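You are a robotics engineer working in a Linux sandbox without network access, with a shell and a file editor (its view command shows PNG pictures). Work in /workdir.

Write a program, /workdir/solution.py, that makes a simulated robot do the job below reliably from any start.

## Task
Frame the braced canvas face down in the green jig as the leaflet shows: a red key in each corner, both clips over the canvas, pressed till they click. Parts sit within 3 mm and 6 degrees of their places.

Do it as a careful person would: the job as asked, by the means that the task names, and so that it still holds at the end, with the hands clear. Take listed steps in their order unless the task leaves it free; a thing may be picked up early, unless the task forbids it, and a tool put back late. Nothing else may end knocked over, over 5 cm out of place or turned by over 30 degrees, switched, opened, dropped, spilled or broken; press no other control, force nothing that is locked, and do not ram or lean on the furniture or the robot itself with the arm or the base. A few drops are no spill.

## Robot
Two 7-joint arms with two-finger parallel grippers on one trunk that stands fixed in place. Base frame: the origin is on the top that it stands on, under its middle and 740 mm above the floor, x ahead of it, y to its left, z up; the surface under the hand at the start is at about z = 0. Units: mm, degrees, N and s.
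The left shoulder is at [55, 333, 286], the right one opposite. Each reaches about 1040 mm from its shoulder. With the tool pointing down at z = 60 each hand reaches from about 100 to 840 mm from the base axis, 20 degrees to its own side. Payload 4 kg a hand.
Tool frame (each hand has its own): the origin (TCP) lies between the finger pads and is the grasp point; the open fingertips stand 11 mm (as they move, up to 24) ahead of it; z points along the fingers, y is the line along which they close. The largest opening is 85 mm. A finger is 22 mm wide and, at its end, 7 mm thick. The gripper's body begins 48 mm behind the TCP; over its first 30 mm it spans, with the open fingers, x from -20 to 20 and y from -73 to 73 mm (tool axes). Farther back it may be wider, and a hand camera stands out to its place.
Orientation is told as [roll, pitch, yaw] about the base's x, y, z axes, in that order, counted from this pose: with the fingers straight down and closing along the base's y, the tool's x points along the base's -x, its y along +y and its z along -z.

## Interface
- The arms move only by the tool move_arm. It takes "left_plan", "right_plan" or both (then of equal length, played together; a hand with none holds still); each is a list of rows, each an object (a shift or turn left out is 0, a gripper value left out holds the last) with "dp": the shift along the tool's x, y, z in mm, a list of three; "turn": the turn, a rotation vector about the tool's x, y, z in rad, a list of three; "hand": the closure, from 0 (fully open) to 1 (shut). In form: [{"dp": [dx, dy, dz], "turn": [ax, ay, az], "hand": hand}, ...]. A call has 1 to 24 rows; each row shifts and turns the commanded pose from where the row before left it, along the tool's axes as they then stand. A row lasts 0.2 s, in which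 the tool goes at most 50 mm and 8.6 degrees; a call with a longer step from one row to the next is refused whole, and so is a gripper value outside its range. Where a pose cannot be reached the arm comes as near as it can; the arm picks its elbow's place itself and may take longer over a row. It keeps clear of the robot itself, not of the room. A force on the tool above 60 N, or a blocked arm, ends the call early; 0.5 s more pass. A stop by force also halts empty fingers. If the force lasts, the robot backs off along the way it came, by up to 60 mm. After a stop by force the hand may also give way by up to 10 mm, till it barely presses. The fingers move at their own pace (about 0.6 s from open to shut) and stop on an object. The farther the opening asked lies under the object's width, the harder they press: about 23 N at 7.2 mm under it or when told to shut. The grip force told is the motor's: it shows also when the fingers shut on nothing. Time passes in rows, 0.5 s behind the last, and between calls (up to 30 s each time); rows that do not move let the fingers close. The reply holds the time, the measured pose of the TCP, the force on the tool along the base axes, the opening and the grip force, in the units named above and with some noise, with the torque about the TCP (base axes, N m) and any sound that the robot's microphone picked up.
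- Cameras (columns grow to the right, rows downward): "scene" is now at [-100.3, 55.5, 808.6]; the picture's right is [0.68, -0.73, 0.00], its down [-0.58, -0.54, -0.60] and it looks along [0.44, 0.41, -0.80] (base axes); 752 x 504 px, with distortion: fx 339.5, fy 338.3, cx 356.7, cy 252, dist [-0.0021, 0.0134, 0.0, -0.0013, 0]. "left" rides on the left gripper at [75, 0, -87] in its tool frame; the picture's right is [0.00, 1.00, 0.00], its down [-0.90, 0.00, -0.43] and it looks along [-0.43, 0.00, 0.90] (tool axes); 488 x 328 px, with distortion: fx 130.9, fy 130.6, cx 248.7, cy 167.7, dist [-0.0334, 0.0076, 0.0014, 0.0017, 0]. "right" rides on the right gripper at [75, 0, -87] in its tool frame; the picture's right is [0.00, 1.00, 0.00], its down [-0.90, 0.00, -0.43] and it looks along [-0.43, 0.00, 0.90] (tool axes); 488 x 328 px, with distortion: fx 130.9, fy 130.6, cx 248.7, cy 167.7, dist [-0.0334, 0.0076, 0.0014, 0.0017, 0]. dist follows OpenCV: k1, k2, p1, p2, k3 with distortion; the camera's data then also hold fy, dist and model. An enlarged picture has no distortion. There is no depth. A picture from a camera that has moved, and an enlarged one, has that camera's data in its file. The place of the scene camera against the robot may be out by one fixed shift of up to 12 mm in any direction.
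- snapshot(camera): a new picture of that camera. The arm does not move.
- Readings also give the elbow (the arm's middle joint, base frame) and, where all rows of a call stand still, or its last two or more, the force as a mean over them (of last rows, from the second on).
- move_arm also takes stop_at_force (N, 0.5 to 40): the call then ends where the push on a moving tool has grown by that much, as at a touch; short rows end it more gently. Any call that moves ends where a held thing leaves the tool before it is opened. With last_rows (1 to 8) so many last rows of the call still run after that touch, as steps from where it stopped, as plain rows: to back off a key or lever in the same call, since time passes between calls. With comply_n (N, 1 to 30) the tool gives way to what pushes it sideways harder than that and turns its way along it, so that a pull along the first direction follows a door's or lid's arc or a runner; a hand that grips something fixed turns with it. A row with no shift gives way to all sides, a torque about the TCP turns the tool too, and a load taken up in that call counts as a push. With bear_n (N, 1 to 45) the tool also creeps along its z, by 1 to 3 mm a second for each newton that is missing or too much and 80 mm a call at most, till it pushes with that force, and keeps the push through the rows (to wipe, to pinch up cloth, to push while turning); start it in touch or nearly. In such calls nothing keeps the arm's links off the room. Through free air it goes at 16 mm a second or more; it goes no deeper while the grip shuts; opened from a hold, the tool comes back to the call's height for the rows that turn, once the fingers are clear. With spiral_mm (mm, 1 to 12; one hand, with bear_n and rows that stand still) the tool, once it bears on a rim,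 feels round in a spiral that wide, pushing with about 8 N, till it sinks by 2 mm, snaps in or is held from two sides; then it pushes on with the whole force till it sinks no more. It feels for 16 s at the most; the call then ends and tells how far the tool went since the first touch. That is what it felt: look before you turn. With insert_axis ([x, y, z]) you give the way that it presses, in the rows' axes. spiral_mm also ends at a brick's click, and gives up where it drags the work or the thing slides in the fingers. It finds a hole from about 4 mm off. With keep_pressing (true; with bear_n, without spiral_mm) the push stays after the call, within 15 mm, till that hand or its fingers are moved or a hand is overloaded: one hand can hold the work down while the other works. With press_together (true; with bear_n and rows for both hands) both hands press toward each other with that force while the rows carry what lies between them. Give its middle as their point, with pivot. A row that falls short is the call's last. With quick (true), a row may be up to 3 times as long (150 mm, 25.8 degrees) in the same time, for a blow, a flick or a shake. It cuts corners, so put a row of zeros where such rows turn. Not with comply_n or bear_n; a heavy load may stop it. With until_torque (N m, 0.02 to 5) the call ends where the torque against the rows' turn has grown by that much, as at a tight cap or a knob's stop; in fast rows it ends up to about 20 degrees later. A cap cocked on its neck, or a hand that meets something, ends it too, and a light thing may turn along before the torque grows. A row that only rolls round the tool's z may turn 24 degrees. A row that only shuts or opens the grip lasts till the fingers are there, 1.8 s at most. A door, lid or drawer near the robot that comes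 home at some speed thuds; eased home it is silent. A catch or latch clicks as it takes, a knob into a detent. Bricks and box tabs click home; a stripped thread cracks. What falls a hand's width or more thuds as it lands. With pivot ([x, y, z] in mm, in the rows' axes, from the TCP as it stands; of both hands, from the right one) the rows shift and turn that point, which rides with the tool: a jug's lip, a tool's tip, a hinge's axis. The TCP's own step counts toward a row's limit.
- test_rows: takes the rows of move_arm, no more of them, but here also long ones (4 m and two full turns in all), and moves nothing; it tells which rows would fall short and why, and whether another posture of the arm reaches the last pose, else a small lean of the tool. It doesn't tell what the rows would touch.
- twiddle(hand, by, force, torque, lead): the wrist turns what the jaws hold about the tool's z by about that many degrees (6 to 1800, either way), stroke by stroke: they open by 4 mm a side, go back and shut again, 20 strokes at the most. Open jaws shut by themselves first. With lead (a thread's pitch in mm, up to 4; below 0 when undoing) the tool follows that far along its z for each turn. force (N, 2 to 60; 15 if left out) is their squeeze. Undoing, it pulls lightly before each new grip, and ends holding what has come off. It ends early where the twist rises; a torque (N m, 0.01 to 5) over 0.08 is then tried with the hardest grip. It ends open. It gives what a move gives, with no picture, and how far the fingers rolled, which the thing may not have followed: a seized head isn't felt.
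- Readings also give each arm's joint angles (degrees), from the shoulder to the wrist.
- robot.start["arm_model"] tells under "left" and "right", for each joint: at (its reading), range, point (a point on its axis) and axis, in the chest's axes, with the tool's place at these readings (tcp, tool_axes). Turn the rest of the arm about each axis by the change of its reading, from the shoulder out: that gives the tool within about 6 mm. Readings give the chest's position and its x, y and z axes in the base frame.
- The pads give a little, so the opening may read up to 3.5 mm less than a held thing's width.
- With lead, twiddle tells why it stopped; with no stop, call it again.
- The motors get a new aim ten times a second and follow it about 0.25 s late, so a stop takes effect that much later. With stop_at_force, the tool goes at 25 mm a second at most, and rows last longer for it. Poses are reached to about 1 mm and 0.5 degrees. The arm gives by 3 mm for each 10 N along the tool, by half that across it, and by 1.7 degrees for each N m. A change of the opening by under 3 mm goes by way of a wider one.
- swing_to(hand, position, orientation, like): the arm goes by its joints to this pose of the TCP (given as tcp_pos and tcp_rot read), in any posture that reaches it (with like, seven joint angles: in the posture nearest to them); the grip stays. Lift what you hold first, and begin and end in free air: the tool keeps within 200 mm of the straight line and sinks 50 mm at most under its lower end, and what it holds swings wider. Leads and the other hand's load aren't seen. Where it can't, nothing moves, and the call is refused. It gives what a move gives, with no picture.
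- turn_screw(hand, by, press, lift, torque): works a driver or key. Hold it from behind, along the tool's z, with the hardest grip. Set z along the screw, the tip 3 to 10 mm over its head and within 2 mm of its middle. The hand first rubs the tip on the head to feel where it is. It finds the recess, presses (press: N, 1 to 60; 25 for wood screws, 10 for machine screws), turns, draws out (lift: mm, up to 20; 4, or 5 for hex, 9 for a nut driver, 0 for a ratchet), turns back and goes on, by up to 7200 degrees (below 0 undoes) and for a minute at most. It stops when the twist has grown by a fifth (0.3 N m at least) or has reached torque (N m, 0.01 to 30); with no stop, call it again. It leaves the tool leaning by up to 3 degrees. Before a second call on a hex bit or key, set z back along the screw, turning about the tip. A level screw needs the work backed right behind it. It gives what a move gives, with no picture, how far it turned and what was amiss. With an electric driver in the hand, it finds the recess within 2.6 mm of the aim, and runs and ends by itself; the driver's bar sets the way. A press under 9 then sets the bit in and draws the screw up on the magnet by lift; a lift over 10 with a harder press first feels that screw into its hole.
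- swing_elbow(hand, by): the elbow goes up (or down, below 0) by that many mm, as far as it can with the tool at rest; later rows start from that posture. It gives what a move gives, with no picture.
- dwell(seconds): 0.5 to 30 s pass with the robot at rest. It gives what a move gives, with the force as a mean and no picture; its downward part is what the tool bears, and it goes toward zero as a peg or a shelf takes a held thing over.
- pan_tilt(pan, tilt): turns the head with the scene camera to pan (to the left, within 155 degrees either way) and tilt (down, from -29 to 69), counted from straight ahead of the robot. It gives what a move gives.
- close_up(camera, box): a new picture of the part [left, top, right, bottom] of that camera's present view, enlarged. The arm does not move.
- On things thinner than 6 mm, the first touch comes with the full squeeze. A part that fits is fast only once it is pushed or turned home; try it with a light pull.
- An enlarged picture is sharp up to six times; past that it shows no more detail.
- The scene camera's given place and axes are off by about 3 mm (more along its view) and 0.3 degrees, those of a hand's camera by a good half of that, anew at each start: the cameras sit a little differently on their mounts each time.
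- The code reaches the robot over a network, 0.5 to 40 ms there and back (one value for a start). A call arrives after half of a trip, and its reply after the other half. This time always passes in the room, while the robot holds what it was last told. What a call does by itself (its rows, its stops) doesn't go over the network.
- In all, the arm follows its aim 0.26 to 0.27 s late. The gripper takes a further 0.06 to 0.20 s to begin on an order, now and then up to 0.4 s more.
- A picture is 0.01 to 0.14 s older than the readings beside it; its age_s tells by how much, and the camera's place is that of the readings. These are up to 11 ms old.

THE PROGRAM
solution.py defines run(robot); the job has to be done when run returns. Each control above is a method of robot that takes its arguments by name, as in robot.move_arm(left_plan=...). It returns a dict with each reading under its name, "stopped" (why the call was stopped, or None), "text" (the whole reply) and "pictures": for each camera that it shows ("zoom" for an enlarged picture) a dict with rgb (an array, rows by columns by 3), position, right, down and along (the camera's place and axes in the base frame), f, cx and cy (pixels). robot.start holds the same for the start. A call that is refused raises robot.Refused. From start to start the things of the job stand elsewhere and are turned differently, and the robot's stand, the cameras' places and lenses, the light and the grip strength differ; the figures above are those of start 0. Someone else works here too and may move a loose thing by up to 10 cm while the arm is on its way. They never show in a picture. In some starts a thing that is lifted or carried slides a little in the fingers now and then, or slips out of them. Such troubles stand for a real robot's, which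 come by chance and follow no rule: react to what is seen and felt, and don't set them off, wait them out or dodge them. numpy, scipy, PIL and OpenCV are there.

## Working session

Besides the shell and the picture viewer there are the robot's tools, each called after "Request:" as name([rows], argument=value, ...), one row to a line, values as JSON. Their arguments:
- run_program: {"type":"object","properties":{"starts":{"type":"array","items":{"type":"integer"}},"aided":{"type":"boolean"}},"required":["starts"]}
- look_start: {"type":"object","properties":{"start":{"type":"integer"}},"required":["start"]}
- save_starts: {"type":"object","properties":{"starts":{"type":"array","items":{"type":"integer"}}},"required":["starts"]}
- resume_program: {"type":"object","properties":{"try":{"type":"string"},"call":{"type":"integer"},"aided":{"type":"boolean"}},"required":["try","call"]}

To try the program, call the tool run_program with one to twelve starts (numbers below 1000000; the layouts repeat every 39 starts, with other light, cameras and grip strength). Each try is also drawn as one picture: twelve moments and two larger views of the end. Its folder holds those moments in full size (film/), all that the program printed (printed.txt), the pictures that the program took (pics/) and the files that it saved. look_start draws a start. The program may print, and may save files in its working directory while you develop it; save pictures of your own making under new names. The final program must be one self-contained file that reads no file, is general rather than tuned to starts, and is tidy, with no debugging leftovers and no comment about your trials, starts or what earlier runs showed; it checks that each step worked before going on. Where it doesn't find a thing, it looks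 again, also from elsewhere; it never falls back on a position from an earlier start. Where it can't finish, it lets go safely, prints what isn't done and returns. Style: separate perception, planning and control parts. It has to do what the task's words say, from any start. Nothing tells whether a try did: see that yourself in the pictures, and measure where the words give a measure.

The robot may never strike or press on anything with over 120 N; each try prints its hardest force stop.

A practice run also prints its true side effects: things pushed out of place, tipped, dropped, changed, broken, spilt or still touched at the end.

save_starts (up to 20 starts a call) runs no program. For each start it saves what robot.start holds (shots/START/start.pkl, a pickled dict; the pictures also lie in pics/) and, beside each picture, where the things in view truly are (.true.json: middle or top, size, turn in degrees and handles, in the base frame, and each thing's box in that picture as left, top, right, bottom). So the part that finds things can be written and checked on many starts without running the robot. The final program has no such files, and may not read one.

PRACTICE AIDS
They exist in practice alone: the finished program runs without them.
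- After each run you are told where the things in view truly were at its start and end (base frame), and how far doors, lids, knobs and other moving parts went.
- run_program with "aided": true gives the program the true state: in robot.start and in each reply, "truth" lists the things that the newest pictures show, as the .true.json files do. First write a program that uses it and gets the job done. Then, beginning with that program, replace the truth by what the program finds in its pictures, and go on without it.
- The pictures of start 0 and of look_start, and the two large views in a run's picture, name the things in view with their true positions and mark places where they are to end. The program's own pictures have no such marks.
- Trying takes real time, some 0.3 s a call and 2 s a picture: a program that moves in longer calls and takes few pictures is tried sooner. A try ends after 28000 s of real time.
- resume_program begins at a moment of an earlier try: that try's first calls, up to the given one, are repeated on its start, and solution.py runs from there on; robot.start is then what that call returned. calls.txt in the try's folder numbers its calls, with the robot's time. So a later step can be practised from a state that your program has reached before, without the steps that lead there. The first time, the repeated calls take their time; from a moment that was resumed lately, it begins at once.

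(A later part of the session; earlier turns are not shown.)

```bash
cd /workdir; cat src/00_head.py src/10_models.py
```

```text
"""Frames the braced canvas in the green jig, in the order of the leaflet.

Layout of this file: geometry, part models, perception, planning, control, the job.
Lengths are in mm and angles in radians; a pose is a 4 x 4 matrix.
"""
import itertools
import re
from dataclasses import dataclass, replace
from functools import cached_property, lru_cache

import cv2
import numpy as np
from scipy import fft, ndimage
from scipy.sparse.csgraph import dijkstra
from scipy.spatial import ConvexHull
from scipy.spatial.distance import cdist
from scipy.spatial.transform import Rotation

DEG = np.pi / 180
UP = np.array([0.0, 0.0, 1.0])


class Trouble(Exception):
    """A step did not work out; the message tells why."""


class Hopeless(Trouble):
    """Trying again would not help."""


# ======================================================================================
# Geometry
# ======================================================================================

def rigid(shift=(0, 0, 0), turn=(0, 0, 0)):
    """The pose with this shift and this rotation vector."""
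    pose = np.eye(4)
    pose[:3, :3] = Rotation.from_rotvec(turn).as_matrix()
    pose[:3, 3] = shift
    return pose


def flat(x, y, z=0.0, yaw=0.0):
    """A level pose."""
    return rigid((x, y, z), (0, 0, yaw))


def shifted(pose, by):
    """The pose moved along the base axes."""
    return rigid(by) @ pose


def inverse(pose):
    return np.linalg.inv(pose)


def apply(pose, points):
    return np.asarray(points, float) @ pose[:3, :3].T + pose[:3, 3]


def place_of(pose):
    return pose[:3, 3]


def yaw_of(pose):
    return np.arctan2(pose[1, 0], pose[0, 0])


def turn_of(pose):
    return Rotation.from_matrix(pose[:3, :3]).as_rotvec()


def levelled(pose, z):
    return flat(pose[0, 3], pose[1, 3], z, yaw_of(pose))


def gap_between(a, b):
    """Distance and angle between two poses."""
    return norm(place_of(a) - place_of(b)), norm(turn_of(inverse(a) @ b))


def norm(vectors):
    return np.linalg.norm(vectors, axis=-1)


def unit(vectors):
    return vectors / np.maximum(norm(vectors), 1e-9)[..., None]


def wrap(angle):
    return (angle + np.pi) % (2 * np.pi) - np.pi


def at_height(outline, z):
    return np.c_[outline, np.full(len(outline), float(z))]


def rectangle(x0, x1, y0, y1):
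    x0, x1 = sorted((x0, x1))
    y0, y1 = sorted((y0, y1))
    return np.array([(x0, y0), (x1, y0), (x1, y1), (x0, y1)], float)


def circle(radius, x=0.0, y=0.0, corners=24):
    angles = np.arange(corners) * 2 * np.pi / corners
    return np.c_[x + radius * np.cos(angles), y + radius * np.sin(angles)]


def inset(outline, by):
    """An anticlockwise outline with each side moved inward."""
    along = unit(np.roll(outline, -1, 0) - outline)
    inward = np.c_[-along[:, 1], along[:, 0]]
    before = np.roll(inward, 1, 0)
    return outline + by * (inward + before) / (1 + (inward * before).sum(1))[:, None]


def prism(outline, z0, z1):
    return np.vstack([at_height(outline, z0), at_height(outline, z1)])


class Solid:
    """A convex body, kept as the planes that bound it."""

    def __init__(self, corners, planes=None):
        self.corners = np.asarray(corners, float)
        if planes is None:
            planes = np.unique(ConvexHull(self.corners).equations.round(5), axis=0)
        self.planes = planes

    def moved(self, pose):
        return Solid(apply(pose, self.corners), self.planes @ inverse(pose))

    def grown(self, by):
        return Solid(self.corners, self.planes - [0, 0, 0, by])

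    def points(self, spacing):
        """Points on the lines between the corners."""
        points = np.vstack([np.linspace(a, b, int(norm(b - a) / spacing) + 2)
                            for a, b in itertools.combinations(self.corners, 2)])
        _, kept = np.unique(np.round(points / spacing), axis=0, return_index=True)
        return np.vstack([self.corners, points[kept]])

    def distance(self, points):
        """A lower bound of the distance to the points; below 0 inside."""
        return (points @ self.planes[:, :3].T + self.planes[:, 3]).max(-1)

    def hides(self, points, eye):
        """Whether the body stands between each point and the eye."""
        start = points @ self.planes[:, :3].T + self.planes[:, 3]
        rate = (self.planes[:, :3] @ eye + self.planes[:, 3]) - start
        rate = np.where(np.abs(rate) < 1e-9, 1e-9, rate)
        crossing = -start / rate
        enter = np.where(rate < 0, crossing, 0).max(1)
        leave = np.where(rate > 0, crossing, 1).min(1)
        return np.maximum(enter, 0) < np.minimum(leave, 1)


class Balls:
    """A body made of balls."""

    def __init__(self, centres, radii):
        self.centres = np.asarray(centres, float)
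        self.radii = np.broadcast_to(radii, len(self.centres))

    @classmethod
    def along(cls, start, end, radius):
        count = int(2 * norm(np.subtract(end, start)) / radius) + 2
        return cls(np.linspace(start, end, count), radius)

    @classmethod
    def joined(cls, bodies):
        return cls(np.vstack([body.centres for body in bodies]), np.hstack([body.radii for body in bodies]))

    def distance(self, points):
        return (cdist(points.reshape(-1, 3), self.centres) - self.radii).min(1).reshape(points.shape[:-1])

    def hides(self, points, eye):
        rays, centres = points - eye, self.centres - eye
        length = norm(rays)[:, None]
        ahead = (rays / length) @ centres.T
        nearest = ahead.clip(0, length)
        return np.any((centres ** 2).sum(1) - 2 * nearest * ahead + nearest ** 2 < self.radii ** 2, 1)


class Shape:
    """What a camera sees of a thing (edges) and what it takes up (solids)."""

    def __init__(self, cue, period=2 * np.pi):
        self.cue = cue                      # the colour measure in which its edges show
        self.period = period                # the turn about z after which it looks the same
        self.details = []                   # (point, radius): the places worth a close look
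        self.telling = 1.0                  # the share of that radius within which its edges tell it from others
        self.plan = []                      # (outline, height): what it is sought by from above
        self.edges = np.zeros((0, 4, 3))    # two ends and the normals of the two faces
        self.sharp = np.zeros(0, bool)      # shows also where it is no part of the silhouette
        self.solids = []

    def add_edges(self, a, b, normal_a, normal_b, sharp):
        rows = np.stack(np.broadcast_arrays(a, b, normal_a, normal_b), 1)
        self.edges = np.concatenate([self.edges, rows])
        self.sharp = np.r_[self.sharp, np.full(len(rows), sharp)]

    def add_mark(self, outline, z, closed=True):
        """An outline on a face that looks up."""
        ring = at_height(outline, z)
        ends = (ring, np.roll(ring, -1, 0)) if closed else (ring[:-1], ring[1:])
        self.add_edges(*ends, UP, UP, True)

    def add_tower(self, levels, sharp=(), convex=True):
        """A body through (outline, height) levels, from the bottom up."""
        rings = [at_height(outline, z) for outline, z in levels]
        sides = [unit(np.cross(np.roll(low, -1, 0) - low, high - low))
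                 for low, high in zip(rings, rings[1:])]
        faces = [-UP] + sides + [UP]
        for i, ring in enumerate(rings):
            self.add_edges(ring, np.roll(ring, -1, 0), faces[i], faces[i + 1], i in sharp)
        for low, high, side in zip(rings, rings[1:], sides):
            self.add_edges(low, high, np.roll(side, 1, 0), side, False)
        if convex:
            self.solids.append(Solid(np.vstack(rings)))

    @cached_property
    def radius(self):
        return norm(self.corners_at(np.eye(4))[:, :2]).max()

    @cached_property
    def skin(self):
        """Points all over the shape, no more than a few mm apart."""
        return np.vstack([solid.points(self.radius / 10 + 2) for solid in self.solids])

    def gap_between(self, a, b):
        """Distance and turn between two level poses, leaving out turns after which it looks the same."""
        repeats = 2 * np.pi / self.period
        return norm(place_of(a) - place_of(b)), abs(wrap(repeats * (yaw_of(a) - yaw_of(b)))) / repeats

    def solids_at(self, pose):
        return [solid.moved(pose) for solid in self.solids]

    def corners_at(self, pose):
        return apply(pose, np.vstack([solid.corners for solid in self.solids]))


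# ======================================================================================
# Part models. Each part's origin is on its underside, with z up as it lies in the frame.
# ======================================================================================

BOARD_HALF = (147.4, 121.5)     # the jig's board; x runs along the long mouldings
BOARD_TOP = 12.0
NEST_HALF = (124.9, 99.7)       # the inner faces of its corner blocks
BLOCK_WIDTH, BLOCK_REACH, BLOCK_HEIGHT = 14.0, 40.0, 12.7
BLOCK_BEVEL = (2.0, 3.6)        # inward, downward
SCREW_X, SCREW_RADIUS = 139.0, 4.0

FRAME_HALF = (123.9, 98.5)      # half the lengths of the long and the short mouldings
MOULDING_WIDTH, MOULDING_HEIGHT = 34.0, 22.0
FRAME_TOP = BOARD_TOP + MOULDING_HEIGHT
LIP_WIDTH, LIP_HEIGHT = 7.0, 6.5
POCKET_ALONG = 24.0             # from the tip of a mitre to the middle of its pocket
POCKET = (11.2, 7.0, 4.0)       # reach from the mitre, half width there, half width at the mitre
POCKET_DEPTH = 15.5
PIN_Y, PIN_RADIUS, PIN_HEIGHT = 3.0, 2.5, 7.0

KEY = (11.0, 6.4, 3.5)          # half length, half width at the ends, half width at the waist
KEY_HEIGHT = 15.0
KEY_FOOT, KEY_HEAD = (1.5, 2.6), (1.0, 2.7)     # bevels: inward, along the height

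CANVAS_HALF, CANVAS_HEIGHT = (88.9, 63.5), 14.8
CANVAS_BAR, BRACE_WIDTH, CLOTH = 20.0, 17.8, 1.0

CLIP_RADIUS, CLIP_HEIGHT = 8.0, 16.0
TONGUE = (31.0, 6.0, 2.3)       # reach along y, half width, thickness

LEAFLET = (210.0, 145.0, 265.0, 193.0)      # half width, lean of the top edge, height, depth

QUADRANTS = ((1, 1), (-1, 1), (-1, -1), (1, -1))


def jig_shape():
    shape = Shape("green", np.pi)
    (bx, by), (nx, ny) = BOARD_HALF, NEST_HALF
    board = rectangle(-bx, bx, -by, by)
    shape.add_tower([(board, 0), (board, BOARD_TOP)])
    shape.plan = [(board, BOARD_TOP)]
    shape.details = [((sx * nx, sy * ny, BOARD_TOP), 48) for sx, sy in QUADRANTS]
    top = BOARD_TOP + BLOCK_HEIGHT
    for sx, sy in QUADRANTS:
        across = rectangle(sx * nx, sx * (nx + BLOCK_WIDTH),
                           sy * (ny - BLOCK_REACH), sy * (ny + BLOCK_WIDTH))
        along = rectangle(sx * (nx - BLOCK_REACH), sx * nx, sy * ny, sy * (ny + BLOCK_WIDTH))
        for block in (across, along):
            shape.add_tower([(block, BOARD_TOP), (block, top - BLOCK_BEVEL[1]),
                             (inset(block, BLOCK_BEVEL[0]), top)])
    for x in (-SCREW_X, SCREW_X):
        shape.add_mark(circle(SCREW_RADIUS, x, corners=16), BOARD_TOP + 0.3)
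    return shape


def mitred(half_length, width):
    """Outline of a moulding whose outer face is at y = -MOULDING_WIDTH / 2."""
    y = -MOULDING_WIDTH / 2
    return np.array([(-half_length, y), (half_length, y),
                     (half_length - width, y + width), (width - half_length, y + width)])


def moulding_shape(half_length, with_pin):
    shape = Shape("any")
    body = mitred(half_length, MOULDING_WIDTH)
    foot = mitred(half_length, MOULDING_WIDTH + LIP_WIDTH)
    reach, wide, narrow = POCKET
    along, inward = np.array([-1, 1]) / 2 ** 0.5, np.array([-1, -1]) / 2 ** 0.5
    pocket = np.array([body[1] + (POCKET_ALONG + a) * along + b * inward
                       for a, b in ((-narrow, 0), (-wide, reach), (wide, reach), (narrow, 0))])
    end = np.vstack([body[1], pocket, body[2]])
    top = np.vstack([end, end[::-1] * [-1, 1]])
    shape.add_mark(top, MOULDING_HEIGHT)
    shape.plan = [(top, MOULDING_HEIGHT)]
    shape.details = [((s * (half_length - 20), 0, MOULDING_HEIGHT), 38) for s in (-1, 1)]
    shape.telling = 0.44
    shape.solids += [Solid(prism(body, 0, MOULDING_HEIGHT)), Solid(prism(foot, 0, LIP_HEIGHT))]
    if with_pin:
        pin = circle(PIN_RADIUS, 0, PIN_Y, corners=8)
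        shape.solids.append(Solid(prism(pin, MOULDING_HEIGHT, MOULDING_HEIGHT + PIN_HEIGHT)))
    return shape


def key_shape():
    shape = Shape("red", np.pi)
    a, b, c = KEY
    bow = np.array([(a, -b), (a, b), (0, c), (-a, b), (-a, -b), (0, -c)])
    levels = [(inset(bow, KEY_FOOT[0]), 0), (bow, KEY_FOOT[1]),
              (bow, KEY_HEIGHT - KEY_HEAD[1]), (inset(bow, KEY_HEAD[0]), KEY_HEIGHT)]
    shape.add_tower(levels, convex=False)
    shape.plan = [(bow, KEY_HEIGHT / 2)]
    shape.details = [((0, 0, KEY_HEIGHT), 26)]
    for wing in ([0, 1, 2, 5], [2, 3, 4, 5]):
        shape.solids.append(Solid(np.vstack([at_height(o[wing], z) for o, z in levels])))
    return shape


def canvas_shape():
    shape = Shape("any", np.pi)
    (cx, cy), bar, brace = CANVAS_HALF, CANVAS_BAR, BRACE_WIDTH / 2
    outer, inner = rectangle(-cx, cx, -cy, cy), rectangle(bar - cx, cx - bar, bar - cy, cy - bar)
    shape.plan = [(outline, CANVAS_HEIGHT) for outline in
                  (outer, inner, rectangle(-brace, brace, bar - cy, cy - bar))]
    shape.details = [((sx * (cx - bar), sy * (cy - bar), CANVAS_HEIGHT), 45) for sx, sy in QUADRANTS]
    shape.add_mark(outer, CANVAS_HEIGHT)
    shape.add_mark(inner, CANVAS_HEIGHT)
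    shape.solids.append(Solid(prism(outer, 0, CLOTH)))
    shape.solids.append(Solid(prism(rectangle(-brace, brace, -cy, cy), 0, CANVAS_HEIGHT)))
    for s in (-1, 1):
        shape.add_mark(np.array([(s * brace, bar - cy), (s * brace, cy - bar)]), CANVAS_HEIGHT, False)
        for outline in (rectangle(s * cx, s * (cx - bar), -cy, cy),
                        rectangle(-cx, cx, s * cy, s * (cy - bar))):
            shape.solids.append(Solid(prism(outline, 0, CANVAS_HEIGHT)))
    return shape


def clip_shape():
    shape = Shape("dark")
    knob = circle(CLIP_RADIUS, corners=32)
    shape.add_tower([(knob, 0), (knob, CLIP_HEIGHT - 0.7), (inset(knob, 0.7), CLIP_HEIGHT)], sharp=(2,))
    reach, half, thickness = TONGUE
    tongue = rectangle(-half, half, 4, reach)
    shape.add_tower([(tongue, 0), (tongue, thickness)])
    shape.plan = [(knob, CLIP_HEIGHT), (rectangle(-half, half, CLIP_RADIUS, reach), thickness)]
    shape.details = [((0, 10, 5), 32)]
    return shape


def leaflet_shape():
    """A board that leans back, away from its foot edge along x, with a prop behind it."""
    shape = Shape("any")
    half, lean, height, depth = LEAFLET
    face = np.array([(-half, 0, 0), (half, 0, 0), (half, lean, height), (-half, lean, height)])
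    normal = unit(np.array([0, -height, lean]))
    shape.add_edges(face, np.roll(face, -1, 0), normal, normal, True)
    shape.solids.append(Solid(np.vstack([face, (-half, depth, 0), (half, depth, 0)])))
    return shape


JIG, STANDING_LEAFLET = jig_shape(), leaflet_shape()
SHAPES = {"long moulding": moulding_shape(FRAME_HALF[0], True),
          "short moulding": moulding_shape(FRAME_HALF[1], False),
          "canvas": canvas_shape(), "key": key_shape(), "clip": clip_shape()}


def frame_places():
    """For each kind of part, in the order of the leaflet, its places in the jig."""
    x, y = np.subtract(FRAME_HALF, MOULDING_WIDTH / 2)
    key_x, key_y = np.subtract(FRAME_HALF, POCKET_ALONG / 2 ** 0.5)
    long_ones = [flat(0, -y, BOARD_TOP), flat(0, y, BOARD_TOP, np.pi)]
    return {"long moulding": long_ones,
            "short moulding": [flat(s * x, 0, BOARD_TOP, s * np.pi / 2) for s in (-1, 1)],
            "key": [flat(sx * key_x, sy * key_y, FRAME_TOP - POCKET_DEPTH, -sx * sy * np.pi / 4)
                    for sx, sy in QUADRANTS],
            "canvas": [flat(0, 0, BOARD_TOP + LIP_HEIGHT)],
            "clip": [pose @ flat(0, PIN_Y, MOULDING_HEIGHT) for pose in long_ones]}


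PLACES = frame_places()
CARRIERS = {"key": 2, "canvas": 4, "clip": 1}       # on how many mouldings a part rests

# The gripper, in the tool frame.
FULL_OPENING = 85.3
PAD_HALF_WIDTH, PAD_THICKNESS, PAD_LENGTH = 11.0, 7.0, 38.0


def fingertip(opening):
    """How far the fingertips stand ahead of the TCP; they ride on a parallel linkage."""
    return np.sqrt(57.15 ** 2 - (opening / 2 - 4.9) ** 2) - 32.9


@lru_cache(maxsize=None)
def gripper_solids(opening):
    """The body, the palm, and each finger's pad, back and links."""
    tip, inner = fingertip(opening), opening / 2
    solids = [Solid(prism(rectangle(-38, 38, -43, 43), -142, -62)),
              Solid(prism(rectangle(-20, 20, -30, 30), -62, -48))]
    for s in (-1, 1):
        def slice_at(z, half, y0, y1):
            return at_height(rectangle(-half, half, s * y0, s * y1), z)
        root = tip - PAD_LENGTH
        solids += [
            Solid(np.vstack([slice_at(z, PAD_HALF_WIDTH, inner, inner + PAD_THICKNESS)
                             for z in (root, tip)])),
            Solid(np.vstack([slice_at(z, 8, inner + 2, inner + 15) for z in (root, tip - 7)])),
            Solid(np.vstack([slice_at(root + 4, 19, inner, inner + 18),
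                             slice_at(root - 18, 19, max(inner - 18, 0), inner + 34),
                             slice_at(-62, 19, 0, 66 + opening / 12),
                             slice_at(-85, 19, 0, 66 + opening / 12)]))]
    return solids
```

```bash
cd /workdir; cat src/20_fit.py src/30_search.py
```

```text
# ======================================================================================
# Perception, part 1: pictures, and fitting a thing's edges to them
# ======================================================================================

ALL_MOVES = np.eye(6)                   # twists: shifts along and turns about x, y, z
LEVEL_MOVES = ALL_MOVES[[0, 1, 5]]      # those of a thing that lies on a surface


def camera_pose(picture):
    """The pose whose columns are the picture's right, down and along."""
    axes = np.column_stack([picture["right"], picture["down"], picture["along"]])
    return rigid(picture["position"], Rotation.from_matrix(axes).as_rotvec())


class View:
    """A picture, the pose it was taken from, and the bodies that stood in the way."""

    def __init__(self, picture, pose, occluders=()):
        self.rgb = np.asarray(picture["rgb"])
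        self.size = np.array(self.rgb.shape[1::-1])
        self.focal = np.array([picture["f"], picture.get("fy", picture["f"])])
        self.centre = np.array([picture["cx"], picture["cy"]]) - 0.5
        self.pose = pose
        self.occluders = list(occluders)
        self._images = {}

    @property
    def eye(self):
        return place_of(self.pose)

    def project(self, points):
        """Pixels of the points; far outside the picture for those behind the camera."""
        local = (np.asarray(points, float) - self.eye) @ self.pose[:3, :3]
        depth = local[..., 2:]
        return np.where(depth > 5, local[..., :2] / np.maximum(depth, 5), 9.0).clip(-9, 9) * self.focal + self.centre

    def contains(self, pixels, border=0):
        return np.all((pixels >= border) & (pixels <= self.size - 1 - border), -1)

    def unhidden(self, points, others=(), among=None):
        seen = np.ones(len(points), bool) if among is None else among
        for body in itertools.chain(self.occluders, others):
            if not seen.any():
                break
            seen[seen] = ~body.hides(points[seen], self.eye)
        return seen

    def sees(self, points, border=0, others=()):
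        return self.unhidden(points, others, self.contains(self.project(points), border))

    def pixels_per_mm(self, points):
        return self.focal[0] / np.maximum((points - self.eye) @ self.pose[:3, 2], 20)

    def colours(self, points):
        return sample(self.rgb.astype(np.float32), self.project(points))

    def cue(self, name):
        if name not in self._images:
            self._images[name] = colour_cue(self.rgb, name)
        return self._images[name]

    def edge_field(self, name, blur):
        key = name, round(blur, 1)
        if key not in self._images:
            self._images[key] = edge_field(self.cue(name), key[1])
        return self._images[key]


def sample(image, pixels):
    """Bilinear values of an image at an array of (column, row)."""
    grid = np.asarray(pixels, np.float32).reshape(len(pixels), -1, 2)
    values = cv2.remap(image, grid[..., 0], grid[..., 1], cv2.INTER_LINEAR, borderMode=cv2.BORDER_REPLICATE)
    return values.reshape(pixels.shape[:-1] + (-1,))


def colour_cue(rgb, name):
    """Channels, free of the overall brightness, in which a kind of edge stands out."""
    image = cv2.GaussianBlur(rgb.astype(np.float32), (0, 0), 0.6)
    r, g, b = np.moveaxis(image, -1, 0)
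    grey = (r + g + b) / 3
    level = cv2.GaussianBlur(grey, (0, 0), 6) + 12
    if name == "red":
        channels = [np.maximum(r - 1.25 * g - 4, 0) / level]
    elif name == "green":
        channels = [2.5 * (g - r) / level]
    elif name == "dark":
        channels = [np.log(grey + 8), 3 * cv2.GaussianBlur(np.log((b + 8) / (r + 8)), (0, 0), 1)]
    else:
        channels = [grey / level, 0.7 * (r - b) / level]
    return np.stack(channels, -1)


def edge_field(cue, blur, valid=np.s_[:]):
    """At each pixel, the direction across an edge (doubled angle) times its strength from 0 to 1."""
    gx, gy = (cv2.Sobel(cue, cv2.CV_32F, *order, scale=1 / 8).reshape(cue.shape) for order in ((1, 0), (0, 1)))
    tensor = np.stack([(gx * gx - gy * gy).sum(-1), 2 * (gx * gy).sum(-1), (gx * gx + gy * gy).sum(-1)], -1)
    tensor = cv2.GaussianBlur(tensor, (0, 0), 0.8)
    energy = tensor[..., 2]
    grain = max(6 * float(np.median(energy[valid].ravel()[::7])), 0.012 ** 2)
    scale = energy + grain + 0.5 * cv2.GaussianBlur(energy, (0, 0), 4)
    return cv2.GaussianBlur(tensor[..., :2] / scale[..., None], (0, 0), blur) * float(np.sqrt(1 + blur * blur / 2))


class EdgePoints:
    """Points along those edges of a shape that one view shows."""

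    def __init__(self, shape, pose, view, others=(), spacing=6.0):
        a, b, normal_a, normal_b = np.moveaxis(shape.edges, 1, 0)
        to_eye = apply(inverse(pose), view.eye) - (a + b) / 2
        front_a, front_b = (normal_a * to_eye).sum(1) > 0, (normal_b * to_eye).sum(1) > 0
        shown = (front_a != front_b) | (shape.sharp & front_a & front_b)
        a, b = a[shown], b[shown]
        pixels = norm(b - a) * view.focal[0] / norm(to_eye[shown])
        counts = np.clip(np.round(pixels / spacing), 1, 150).astype(int)
        edge = np.repeat(np.arange(len(a)), counts)
        share = (np.arange(len(edge)) - (np.cumsum(counts) - counts)[edge] + 0.5) / counts[edge]
        points = apply(pose, a[edge] + share[:, None] * (b - a)[edge])
        along = view.project(points + 0.1 * unit(b - a)[edge] @ pose[:3, :3].T) - view.project(points)
        own = [solid.grown(-0.15) for solid in shape.solids_at(pose)]
        keep = view.sees(points, 4, itertools.chain(own, others))
        keep &= norm(along) > 0.03 * view.pixels_per_mm(points)
        self.view, self.points = view, points[keep]
        self.pixels = view.project(self.points)
        self.along = unit(along[keep])
        self.across = self.along[:, ::-1] * [-1, 1]

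    def __len__(self):
        return len(self.points)

    def flow(self, twists, pivot):
        """Pixel motion (point, twist, 2) for each unit twist about the pivot."""
        step = 1e-3 * (twists[:, :3] + np.cross(twists[:, 3:], self.points[:, None] - pivot))
        return (self.view.project(self.points[:, None] + step) - self.pixels[:, None]) * 1e3

    def rates(self, twists, pivot):
        """The part of that motion which goes across the edges."""
        return np.einsum("ntk,nk->nt", self.flow(twists, pivot), self.across)

    def match(self, cue, reach):
        """Offset across each edge, in pixels, to the best step near it, and how clear that is."""
        offsets = np.arange(-reach - 2, reach + 2.01, 0.5)
        lines = self.pixels[:, None] + offsets[:, None] * self.across[:, None]
        profile = sum(sample(self.view.cue(cue), lines + t * self.along[:, None]) for t in range(-2, 3)) / 5
        energy = (np.gradient(profile, 0.5, axis=1) ** 2).sum(-1)
        strength = np.sqrt(ndimage.gaussian_filter1d(energy, 2.0 if cue == "dark" else 1.0, axis=1))
        is_peak = strength >= ndimage.maximum_filter1d(strength, 3, axis=1)
        is_peak[:, :2] = is_peak[:, -2:] = False
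        best = np.argmax(strength * is_peak * np.exp(-0.5 * (offsets / reach) ** 2), 1).clip(1, len(offsets) - 2)
        rows = np.arange(len(best))
        before, peak, after = (strength[rows, best + i] for i in (-1, 0, 1))
        offset = offsets[best] + 0.25 * (before - after) / np.minimum(before - 2 * peak + after, -1e-9)
        clarity = is_peak[rows, best] * peak ** 2 / (peak ** 2 + 0.015 ** 2)
        return np.where(clarity > 0, offset, 0), clarity

    def doubled_angle(self):
        nx, ny = self.across.T
        return np.c_[nx * nx - ny * ny, 2 * nx * ny]

    def agreement(self, cue):
        """For each point: near 1 if the picture has an edge that runs the same way there, about 0 if not."""
        return (sample(self.view.edge_field(cue, 1.0), self.pixels[:, None])[:, 0] * self.doubled_angle()).sum(1)


def edges_in(views, shape, pose, others=()):
    return [sight for sight in (EdgePoints(shape, pose, view, others) for view in views) if len(sight)]


@dataclass
class Fit:
    """A thing's pose, its edge points that were in sight, and how well the pictures agree with each."""
    pose: np.ndarray
    points: np.ndarray
    found: np.ndarray

    @classmethod
    def judged(cls, shape, pose, views, others=()):
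        sights = edges_in(views, shape, pose, others)
        return cls(pose, np.vstack([np.zeros((0, 3))] + [sight.points for sight in sights]),
                   np.hstack([[]] + [sight.agreement(shape.cue) for sight in sights]))

    @property
    def score(self):
        return self.found.sum() / (len(self.found) + 3)

    def details(self, shape):
        """The fits of the shape's details, each by itself."""
        near = [norm(self.points - apply(self.pose, point)) < shape.telling * radius for point, radius in shape.details]
        return [Fit(self.pose, self.points[chosen], self.found[chosen]) for chosen in near]


def twisted(pose, twist, pivot):
    return rigid(pivot + twist[:3], twist[3:]) @ shifted(pose, -pivot)


def in_axes(frame, twists):
    """Twists given in the axes of a frame, in base axes."""
    return (twists.reshape(-1, 3) @ frame[:3, :3].T).reshape(-1, 6)


def vote(shape, pose, views, reach, turns, others=(), steps=8, twists=LEVEL_MOVES):
    """The pose whose edges the views bear out best, over a grid of two shifts and the turns."""
    step = reach / steps
    axis = np.arange(-steps, steps + 1) * step
    shifts = np.stack(np.meshgrid(axis, axis), -1).reshape(-1, 2).astype(np.float32)
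    best = (-np.inf, pose)
    for turn in turns:
        turned = twisted(pose, turn * twists[2], place_of(pose))
        total, count = np.zeros(len(shifts)), 8
        for view in views:
            blur = float(np.clip(0.5 * step * view.pixels_per_mm(place_of(pose)), 1, 12))
            found = EdgePoints(shape, turned, view, others, spacing=max(5, 2 * blur))
            if len(found):
                moved = found.pixels[:, None] + shifts @ found.flow(twists[:2], place_of(pose))
                values = sample(view.edge_field(shape.cue, blur), moved) * view.contains(moved)[..., None]
                total += np.einsum("nsk,nk->s", values, found.doubled_angle())
                count += len(found)
        i = np.argmax(total - 1e-6 * norm(shifts))
        if total[i] / count - 1e-6 * abs(turn) > best[0]:
            best = (total[i] / count - 1e-6 * abs(turn), shifted(turned, shifts[i] @ twists[:2, :3]))
    return best[1]


def robust_step(rates, offset, clarity, width, slack, moved):
    """The step that best explains the edges' offsets; `slack` is how far each unknown may be out."""
    step = np.zeros(len(slack))
    for _ in range(5):
        weight = clarity / (1 + ((offset - rates @ step) / (0.4 * width)) ** 2) ** 2 / 4
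        normal = rates.T @ (weight[:, None] * rates) + np.diag(1 / slack ** 2)
        step = np.linalg.solve(normal, rates.T @ (weight * offset) - moved / slack ** 2)
    return step


def refine(shape, pose, views, others=(), twists=LEVEL_MOVES, slack=(5.0, 5.0, 0.1), reach=6.0):
    """Moves the pose by the twists till its edges lie on those in the views."""
    pivot, moved = place_of(pose), np.zeros(len(twists))
    for width in (reach, 0.6 * reach, max(0.35 * reach, 2.0), 2.0, 2.0):
        sights = edges_in(views, shape, pose, others)
        if not sights:
            break
        offset, clarity = np.hstack([sight.match(shape.cue, width) for sight in sights])
        rates = np.vstack([sight.rates(twists, pivot) for sight in sights])
        step = robust_step(rates, offset, clarity, width, np.array(slack), moved)
        moved += step
        pose = twisted(pose, step @ twists, pivot)
    return Fit.judged(shape, pose, views, others)


def align(shape, pose, views, reach, turn, others=(), twists=LEVEL_MOVES):
    """Votes from coarse to fine within `reach` and `turn` of the pose."""
    scale = max(view.pixels_per_mm(place_of(pose)) for view in views)
    while True:
        step = max(reach / 8, 1.5 / scale)
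        count = int(np.ceil(turn * shape.radius / (2 * step)))
        pose = vote(shape, pose, views, reach, np.linspace(-turn, turn, 2 * count + 1), others,
                    max(1, round(reach / step)), twists)
        if step * scale < 3.5:
            return pose
        reach, turn = 2.5 * step, min(turn, 4 * step / shape.radius)


def locate(shape, pose, views, reach, turn, others=()):
    """Where a thing lies that is within `reach` and `turn` about z of the pose."""
    return refine(shape, align(shape, pose, views, reach, turn, others), views, others)


def fit_mount(shape, pose, views, others=()):
    """How a hand camera sits on its mount, from its views of a level thing at several turns of the hand.

    Gives the correction of the camera's pose, which the views have then taken on, and the thing's fit.
    """
    slack = np.r_[8, 8, 0.1, np.full(3, 2.0), np.full(3, 0.4 * DEG)]
    correction, moved = np.eye(4), np.zeros(9)
    for width in (14, 10, 7, 5, 3, 2, 2, 2):
        sights = edges_in(views, shape, pose, others)
        if not sights:
            break
        offset, clarity = np.hstack([sight.match(shape.cue, width) for sight in sights])
        rates = np.vstack([np.c_[sight.rates(LEVEL_MOVES, place_of(pose)),
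                                 -sight.rates(in_axes(sight.view.pose, ALL_MOVES), sight.view.eye)]
                           for sight in sights])
        step = robust_step(rates, offset, clarity, width, slack, moved)
        moved += step
        pose = twisted(pose, step[:3] @ LEVEL_MOVES, place_of(pose))
        change = rigid(step[3:6], step[6:])
        correction = correction @ change
        for view in views:
            view.pose = view.pose @ change
    return correction, Fit.judged(shape, pose, views, others)


# ======================================================================================
# Perception, part 2: searching the table from above
# ======================================================================================

class Chart:
    """A grid over a level area, onto which views are laid."""

    def __init__(self, frame, low, high, cell):
        self.frame, self.cell = frame @ flat(*low), cell
        self.size = np.ceil(np.subtract(high, low) / cell).astype(int)

    def points(self, cells, z):
        return apply(self.frame, at_height(np.asarray(cells) * self.cell, z))

    def laid(self, view, image, z):
        """The image of a view as seen from above at height z, and how much each cell of it counts."""
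        to_camera = inverse(view.pose) @ self.frame @ flat(0, 0, z) @ np.diag([self.cell, self.cell, 1, 1])
        lens = np.array([(view.focal[0], 0, view.centre[0]), (0, view.focal[1], view.centre[1]), (0, 0, 1)])
        coarse = np.maximum(self.size // 6, 2)
        axes = [(np.arange(n) + 0.5) * size / n - 0.5 for n, size in zip(coarse, self.size)]
        points = self.points(np.stack(np.meshgrid(*axes), -1).reshape(-1, 2), z)
        seen = view.sees(points, border=3)
        if not seen.any():
            return None, None
        detail = self.cell * view.focal[0] / norm(points - view.eye)
        blur = 0.4 * np.median(detail[seen])
        image = cv2.warpPerspective(cv2.GaussianBlur(image, (0, 0), blur), lens @ to_camera[:3, [0, 1, 3]],
                                    tuple(self.size), flags=cv2.INTER_LINEAR | cv2.WARP_INVERSE_MAP,
                                    borderMode=cv2.BORDER_REPLICATE)
        weight = (seen * np.minimum(detail, 1) ** 2).reshape(coarse[::-1]).astype(np.float32)
        return image.reshape(*self.size[::-1], -1), cv2.resize(weight, tuple(self.size))

    def edges(self, views, cue, z, blur):
        """The edge field of all views together, as complex numbers."""
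        total, weights = np.zeros((*self.size[::-1], 2), np.float32), np.float32(1e-3)
        for view in views:
            image, weight = self.laid(view, view.cue(cue), z)
            if image is not None:
                x, y, w, h = cv2.boundingRect((weight > 0).astype(np.uint8))
                part = np.s_[y:y + h, x:x + w]
                total[part] += weight[part][..., None] * edge_field(image[part], blur, weight[part] > 0)
                weights = weights + weight
        return (total[..., 0] + 1j * total[..., 1]) / weights

    def matches(self, shape, views, count, z=0.0):
        """The level poses, best first, at which the shape's plan agrees with the edges in the views."""
        radius = max(norm(outline).max() for outline, _ in shape.plan)
        padded = [fft.next_fast_len(int(n + radius / self.cell)) for n in self.size[::-1]]
        layers = {}
        for outline, height in shape.plan:
            layers.setdefault(height, []).append(along_outline(outline, self.cell))
        layers = [(fft.fft2(self.edges(views, shape.cue, z + height, 1.2), padded), *np.hstack(parts))
                  for height, parts in layers.items()]
        total = sum(len(places) for _, places, _ in layers)
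        best, best_yaw = np.full(padded, -1, np.float32), np.zeros(padded, np.float32)
        for yaw in np.linspace(0, shape.period, int(shape.period * radius / self.cell / 2.5), endpoint=False):
            spectrum = 0
            for edges, places, directions in layers:
                cells, stencil = places * np.exp(1j * yaw) / self.cell, np.zeros(padded, np.complex64)
                np.add.at(stencil, (np.round(cells.imag).astype(int), np.round(cells.real).astype(int)),
                          -(directions * np.exp(1j * yaw)) ** 2)
                spectrum = spectrum + edges * fft.fft2(stencil).conj()
            score = fft.ifft2(spectrum).real / total
            best_yaw[score > best] = yaw
            best = np.maximum(best, score)
        best = best[:self.size[1], :self.size[0]].copy()
        found = []
        for _ in range(count):
            row, column = np.unravel_index(np.argmax(best), best.shape)
            pose = self.frame @ flat(column * self.cell, row * self.cell, z, best_yaw[row, column])
            found.append((float(best[row, column]), pose))
            cv2.circle(best, (int(column), int(row)), int(16 / self.cell), -1, -1)
        return found


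def along_outline(outline, spacing):
    """Places and directions along a closed outline, as complex numbers."""
    ring = np.r_[outline, outline[:1]] @ [1, 1j]
    run = np.r_[0, np.cumsum(np.abs(np.diff(ring)))]
    at = np.arange(spacing / 2, run[-1], spacing)
    sides = np.diff(ring)[np.searchsorted(run, at) - 1]
    return np.array([np.interp(at, run, ring), sides / np.abs(sides)])
```

```bash
cd /workdir; cat src/35_world.py src/40_recognition.py src/50_kinematics.py
```

```text
# ======================================================================================
# Perception, part 3: what is known of the table
# ======================================================================================

TABLE_RIGHT = 680.0     # how far to the right of the jig its parts are sought
OWN_RIGHT = 440.0       # up to where nothing of other people's work lies
LOW_RIGHT = 610.0       # up to where nothing tall stands
WALL_DOUBT = 8.0


@dataclass(eq=False)
class Part:
    kind: str
    pose: np.ndarray
    rough: bool = True      # not yet measured from near by
    place: int = None       # which of its kind's places it has been fitted to
    setbacks: int = 0       # how often it was taken in vain

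    @property
    def shape(self):
        return SHAPES[self.kind]

    def solids(self):
        return self.shape.solids_at(self.pose)


class World:
    """The jig's frame has x to the right and y toward the leaflet; the walls are square to it."""

    def __init__(self):
        self.jig = self.leaflet = None
        self.left = self.front = self.back = None
        self.parts = []         # those that lie somewhere

    def loose(self, kind):
        return [part for part in self.parts if part.kind == kind and part.place is None]

    def fitted(self, *kinds):
        return [part for part in self.parts if part.kind in kinds and part.place is not None]

    def missing(self, kind):
        return len(PLACES[kind]) - len(self.loose(kind)) - len(self.fitted(kind))

    def open_places(self, kind):
        return sorted(set(range(len(PLACES[kind]))) - {part.place for part in self.fitted(kind)})

    def nominal(self, kind, place):
        return self.jig @ PLACES[kind][place]

    def carriers(self, kind, place):
        """The mouldings that a part rests on in its place."""
        point = place_of(self.nominal(kind, place))
        mouldings = self.fitted("long moulding", "short moulding")
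        return sorted(mouldings, key=lambda part: part.solids()[0].distance(point))[:CARRIERS.get(kind, 0)]

    def seat(self, kind, place):
        """A place, moved along with the mouldings that it is on."""
        pose = self.nominal(kind, place)
        moves = [inverse(pose) @ part.pose @ inverse(self.nominal(part.kind, part.place)) @ pose
                 for part in self.carriers(kind, place)] or [np.eye(4)]
        x, y, yaw = np.mean([(move[0, 3], move[1, 3], yaw_of(move)) for move in moves], 0)
        return pose @ flat(x, y, 0, yaw)

    def things(self, without=None, near=None, within=np.inf):
        """The solids of the jig and the parts; with `near`, of those about that point."""
        bodies = [(JIG, self.jig)] + [(part.shape, part.pose) for part in self.parts if part is not without]
        solids = [solid for shape, pose in bodies for solid in shape.solids_at(pose)]
        return [solid for solid in solids if near is None or solid.distance(near) < within]

    def has_room(self, shape, pose):
        """Whether a part could lie at the pose, given where the other things are."""
        core = apply(pose, shape.skin * [0.7, 0.5, 0] + 3 * UP)
        return all(body.distance(core).min() > 0 for body in self.things() + self.leaflet_solids())

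    def leaflet_solids(self):
        return [] if self.leaflet is None else STANDING_LEAFLET.solids_at(self.leaflet)

    def furniture(self):
        """The walls, the leaflet, and room for other people's work and leaflets on the right."""
        def box(x0, x1, y0, y1, height):
            return Solid(prism(rectangle(x0, x1, y0, y1), -100, height)).moved(self.jig)
        far = 3000
        right = max([LOW_RIGHT] + [(inverse(self.jig) @ part.pose)[0, 3] + 110 for part in self.parts])
        return self.leaflet_solids() + [box(-far, self.left + WALL_DOUBT, -far, far, far),
                                        box(-far, far, self.back - WALL_DOUBT, far, far),
                                        box(right, far, self.front, self.back, 160),
                                        box(right, far, 60, self.back, 280)]

    def height(self):
        """How high the jig and the parts stand."""
        return max([FRAME_TOP] + [part.shape.corners_at(part.pose)[:, 2].max() for part in self.parts])

    def table_points(self, spacing=16.0):
        x, y = np.meshgrid(np.arange(self.left + spacing, TABLE_RIGHT, spacing),
                           np.arange(self.front + spacing, self.back, spacing))
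        return apply(self.jig, np.c_[x.ravel(), y.ravel(), np.zeros(x.size)])

    def thickest(self, points, radius):
        """Which of the points make up the largest crowd; those beside the jig count most."""
        weights = np.exp(-norm((apply(inverse(self.jig), points) - (-100, -40, 0)) / (620, 300, 1)) ** 4)
        crowd = cdist(points[::len(points) // 300 + 1], points) < radius
        return crowd[np.argmax(crowd @ weights)]

    def move_all(self, change):
        """Moves what was seen so far by a level change of pose."""
        self.jig, self.leaflet = change @ self.jig, change @ self.leaflet
        for part in self.parts:
            part.pose = change @ part.pose

    def table_chart(self, cell):
        return Chart(self.jig, (self.left, self.front), (TABLE_RIGHT, self.back), cell)


# ======================================================================================
# Perception, part 4: finding the room and the parts in pictures
# ======================================================================================

GOOD_FIT = 0.5      # how well a thing's edges have to agree with the pictures
FAIR_FIT = 0.34     # and how well those of each of its details
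SMALL = 50.0        # the radius below which a part has to be seen enlarged to be sure of it


# The table's borders: direction from the jig, the stretch in which each is sought, and how far along it.
BORDERS = (("left", np.pi, 480, 800, (-350, 300)), ("back", np.pi / 2, 380, 600, (-580, 800)),
           ("front", -np.pi / 2, 200, 700, (-600, 600)))


def guess_jig(view):
    """What looks most like the jig in a wide view of the head camera, its y axis pointing away from the robot."""
    (_, pose), = Chart(np.eye(4), (-100, -700), (900, 900), 4).matches(JIG, [view], 1)
    return pose if pose[:3, 1] @ place_of(pose) > 0 else pose @ flat(0, 0, 0, np.pi)


def find_jig(guess, views):
    fit = locate(JIG, guess, views, 10, 4 * DEG) if views else None
    return fit.pose if fit and fit.score > GOOD_FIT else None


def find_leaflet(jig, view):
    """The leaflet, which stands behind the jig."""
    fit = locate(STANDING_LEAFLET, jig @ flat(0, 190), [view], 160, 20 * DEG)
    return fit.pose if fit.score > GOOD_FIT else None


def find_border(jig, views, heading, nearest, farthest, along):
    """How far from the jig, in a direction, the table ends at a wall or an edge; None if that is not in sight."""
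    chart = Chart(jig @ flat(0, 0, 0, heading - np.pi / 2), (along[0], nearest), (along[1], farthest), 4)
    edges = chart.edges(views, "any", 0, 1.0)
    seen = edges != 0
    strength = (-edges.real * seen).sum(1) / (seen.sum(1) + 20)
    return nearest + 4 * int(strength.argmax()) if strength.max() > 0.15 else None


def candidates(world, kind, views):
    """Poses on the table, the likeliest first, where the views suggest a part that is not known yet."""
    shape = SHAPES[kind]
    cell, most = (1.5, 40) if shape.radius < SMALL else (3, 10)
    poses = [pose for score, pose in world.table_chart(cell).matches(shape, views, 40) if score > 0.28]
    return [pose for pose in poses if world.has_room(shape, pose)][:most]


def fit_near(kind, pose, views, others, reach):
    shape = SHAPES[kind]
    return locate(shape, pose, views, reach, shape.period / 2 if shape.radius < SMALL else reach / shape.radius, others)


def detail_scores(kind, fit):
    """The scores of those of a part's details that were in sight."""
    return [detail.score for detail in fit.details(SHAPES[kind]) if len(detail.points) > 12]


def suggested(kind, pose, views, others):
    """The fit of a candidate, if the views make a closer look at it worth while."""
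    if SHAPES[kind].radius < SMALL:
        fit = refine(SHAPES[kind], pose, views, others, reach=4)
        return fit if fit.score > 0.3 and has_colour(kind, fit.pose, views) else None
    fit = fit_near(kind, pose, views, others, 16)
    return fit if fit.score > 0.45 and min(detail_scores(kind, fit), default=1) > 0.25 else None


def is_sound(kind, fit, whole):
    """Whether a fit bears out a part's details: nearly all of them, or else those that are in sight."""
    scores = detail_scores(kind, fit)
    enough = len(scores) >= (min(len(SHAPES[kind].details), 3) if whole else 1)
    return enough and fit.score > GOOD_FIT and min(scores) > FAIR_FIT


def recognise(kind, pose, views, others=(), reach=8.0, whole=True):
    """The fit of a part near the pose, if the views show one."""
    fit = fit_near(kind, pose, views, others, reach) if views else None
    return fit if fit and is_sound(kind, fit, whole) else None


def colour_at(points, views):
    colours = np.vstack([np.zeros((0, 3))] + [view.colours(points)[view.sees(points)] for view in views])
    return np.median(colours, 0) + 4 if len(colours) else None


def has_colour(kind, pose, views):
    """Whether a small part is of its colour, judged against what lies around it."""
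    shape = SHAPES[kind]
    if shape.cue == "any":
        return True
    body = colour_at(apply(pose, prism(circle(2.5, corners=6), 1, 6)), views)
    ground = colour_at(apply(pose, at_height(circle(shape.radius + 12, corners=16), 0)), views)
    if body is None or ground is None:
        return False
    r, g, b = body / ground
    return r > 1.3 * g if shape.cue == "red" else r < 1.2 * g and g < 0.85


def fit_in_hand(load, tool, views):
    """Where a held part is. It may have slid along the pads and turned about the closing line."""
    shape, pose = load.part.shape, tool @ load.in_tool
    twists = in_axes(tool, ALL_MOVES[[0, 2, 4, 1, 3, 5]])
    slack = (3.0, 2.0, 0.05, 0.4, 0.01, 0.3 if load.part.kind == "clip" else 0.01)
    fit = refine(shape, pose, views, twists=twists, slack=slack, reach=9)
    slid = refine(shape, align(shape, pose, views, 10, 14 * DEG, twists=twists[:3]), views, twists=twists, slack=slack)
    return slid if slid.score > fit.score + 0.08 else fit


# ======================================================================================
# Planning, part 1: the arms' kinematics and bodies
# ======================================================================================

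TOOL_DOWN = np.diag([-1.0, 1.0, -1.0, 1.0])     # fingers straight down, closing along y
TURN_WEIGHT = 300.0                             # mm that count as much as one radian

# Balls that cover an arm: the joint whose frame carries it (7 is the tool), its place, its radius.
ARM_BALLS = np.array(
    [(1, 0, y, z, 50) for y, z in ((-40, 0), (40, 0), (-28, 70), (28, 70))] + [(1, 0, 0, 140, 56)]
    + [(2, 0, 0, z, 52) for z in (0, 70)] + [(2, 0, y, 140, 48) for y in (-22, 22)]
    + [(3, 0, y, 0, 50) for y in (-32, 32)]
    + [(3, 0, 0, 70, 58), (3, 0, 0, 140, 46), (4, 0, 0, 0, 42), (4, 0, 0, 55, 46)]
    + [(5, 0, y, 0, 42) for y in (-22, 22)] + [(5, 0, 0, 55, 48), (6, 0, 0, 0, 42)]
    + [(7, 0, 0, -160, 46), (7, 55, 0, -155, 36), (7, 0, 0, -110, 46), (7, 72, 0, -100, 32)]
    + [(7, 0, y, -62, 36) for y in (-38, 0, 38)], float)
SHOULDER, ELBOW, FOREARM, HAND, PALM = 2, 9, 11, 19, 23     # where these end or begin among the balls
CAMERA_MOUNT = camera_pose({"position": (75, 0, -87), "right": (0, 1, 0),
                            "down": (-0.9024, 0, -0.431), "along": (-0.431, 0, 0.9024)})

# What carries the head: a drum, a plate and a pole; and all that with the head itself.
STAND = Balls.joined([Balls.along((0, 0, 10), (0, 0, 50), 54), Balls.along((18, 0, 95), (-110, 0, 95), 42),
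                      Balls.along((0, 0, 100), (-130, 0, 660), 24)])
MAST = Balls.joined([STAND, Balls([(-145, 0, 780)], 110)])


def tool_pose(position, roll_pitch_yaw):
    """The pose that a reading of the robot tells."""
    return rigid(position, Rotation.from_euler("xyz", roll_pitch_yaw, degrees=True).as_rotvec()) @ TOOL_DOWN


def roll_pitch_yaw(pose):
    return Rotation.from_matrix((pose @ TOOL_DOWN)[:3, :3]).as_euler("xyz", degrees=True).tolist()


def spins(axis, angles):
    """A stack of rotations about y (axis 1) or z (axis 2)."""
    i, j = (2, 0) if axis == 1 else (0, 1)
    turns = np.zeros((len(angles), 3, 3))
    turns[:, axis, axis] = 1
    turns[:, i, i] = turns[:, j, j] = np.cos(angles)
    turns[:, j, i] = np.sin(angles)
    turns[:, i, j] = -turns[:, j, i]
    return turns


class Chain:
    """One arm. With all joints at zero it stands upright, its axes along z and y in turn."""

    def __init__(self, model, chest):
        pose, points, axes = rigid(chest), [], []
        for axis, point, reading in zip(unit(np.array(model["axis"])), np.array(model["point"]), model["at"]):
            points.append(apply(pose, point))
            axes.append(pose[:3, :3] @ axis)
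            pose = pose @ rigid(point, -reading * DEG * axis) @ rigid(-point)
        self.points = np.vstack(points + [apply(pose, model["tcp"])])
        self.signs = np.round(np.sum(axes, 1))
        self.tool_axes = np.round(pose[:3, :3] @ np.transpose(model["tool_axes"]))
        self.low, self.high = np.transpose(model["range"]) * DEG
        self.shoulder = np.r_[self.points[0, :2], self.points[1, 2]]
        self.upper, self.fore, self.hand = np.diff(self.points[[1, 3, 5, 7], 2])

    def frames(self, postures):
        """The poses of the seven joints and of the tool, for each posture."""
        postures = np.atleast_2d(postures) * self.signs
        frames = np.tile(np.eye(4), (len(postures), 8, 1, 1))
        turn, place = np.eye(3), self.points[0]
        for j in range(7):
            turn = turn @ spins(2 - j % 2, postures[:, j])
            frames[:, j, :3, :3], frames[:, j, :3, 3] = turn, place
            place = place + turn @ (self.points[j + 1] - self.points[j])
        frames[:, 7, :3, :3], frames[:, 7, :3, 3] = turn @ self.tool_axes, place
        return frames

    def tools(self, postures):
        return self.frames(postures)[:, 7]

    def settle(self, postures, poses, rounds=4):
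        """The nearest postures that give the tool poses, and how far each one misses."""
        for last in range(rounds, -1, -1):
            frames = self.frames(postures)
            tools = frames[:, 7]
            turn = Rotation.from_matrix(poses[..., :3, :3] @ tools[:, :3, :3].transpose(0, 2, 1))
            miss = np.c_[poses[..., :3, 3] - tools[:, :3, 3], TURN_WEIGHT * turn.as_rotvec()]
            if not last:
                return postures, norm(miss)
            axes = np.stack([frames[:, j, :3, 2 - j % 2] * self.signs[j] for j in range(7)], 1)
            levers = tools[:, None, :3, 3] - frames[:, :7, :3, 3]
            rates = np.concatenate([np.cross(axes, levers), TURN_WEIGHT * axes], 2)
            gain = np.linalg.solve(rates.transpose(0, 2, 1) @ rates + 4 * np.eye(6), miss[..., None])
            postures = postures + (rates @ gain)[..., 0].clip(-0.4, 0.4)

    def within_range(self, postures, margin=2 * DEG):
        return np.all((postures > self.low + margin) & (postures < self.high - margin), -1)

    def postures(self, pose, rolls=np.arange(-75, 76, 15) * DEG):
        """Postures that give the tool pose, for several rolls of the upper arm."""
        wrist = place_of(pose) - self.hand * pose[:3, 2] - self.shoulder
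        cosine = (wrist @ wrist - self.upper ** 2 - self.fore ** 2) / (2 * self.upper * self.fore)
        if not np.cos(self.high[3]) < cosine < 0.995:
            return np.zeros((0, 7))
        out = self.fore * np.sqrt(1 - cosine ** 2)
        rolls = rolls[np.abs(out * np.sin(rolls)) < 0.95 * norm(wrist[:2])]
        aside = out * np.sin(rolls)
        ahead = np.sqrt(wrist[:2] @ wrist[:2] - aside ** 2)
        arm = [np.arctan2(wrist[1], wrist[0]) - np.arctan2(aside, ahead),
               np.arctan2(ahead, wrist[2]) - np.arctan2(out * np.cos(rolls), self.upper + self.fore * cosine),
               rolls, np.full(len(rolls), np.arccos(cosine))]
        forearm = spins(2, arm[0]) @ spins(1, arm[1]) @ spins(2, arm[2]) @ spins(1, arm[3])
        rest = forearm.transpose(0, 2, 1) @ pose[:3, :3] @ self.tool_axes.T
        guesses = np.column_stack(arm + [np.arctan2(rest[:, 1, 2], rest[:, 0, 2]), np.arccos(rest[:, 2, 2].clip(-1, 1)),
                                         np.arctan2(rest[:, 2, 1], -rest[:, 2, 0])])
        postures, miss = self.settle(guesses * self.signs, pose, 3)
        postures = wrap(postures)
        return postures[(miss < 1) & self.within_range(postures)]

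    def balls(self, postures, in_tool=np.zeros((0, 4))):
        """Centres (posture, ball, 3) and radii of the arm's balls and of further ones that the tool carries."""
        table = np.vstack([ARM_BALLS, np.c_[np.full(len(in_tool), 7), in_tool]])
        frames = self.frames(postures)[:, table[:, 0].astype(int)]
        return np.einsum("nbij,bj->nbi", frames[..., :3, :3], table[:, 1:4]) + frames[..., :3, 3], table[:, 4]

    def column(self):
        """The part of the arm that stays in place."""
        return Balls.along(self.shoulder * [1, 1, 0], self.shoulder - [0, 0, 40], 50)

    def body(self, posture, opening=FULL_OPENING, with_hand=True):
        centres, radii = self.balls(posture, finger_balls(opening))
        end = None if with_hand else HAND
        return Balls.joined([Balls(centres[0, :end], radii[:end]), self.column()])


def finger_balls(opening):
    inner = opening / 2
    return np.array([(0, s * y, z, radius) for s in (-1, 1) for y, z, radius in
                     ((inner + 12, -25, 25), (inner + 6, fingertip(opening) - 13, 14))])
```

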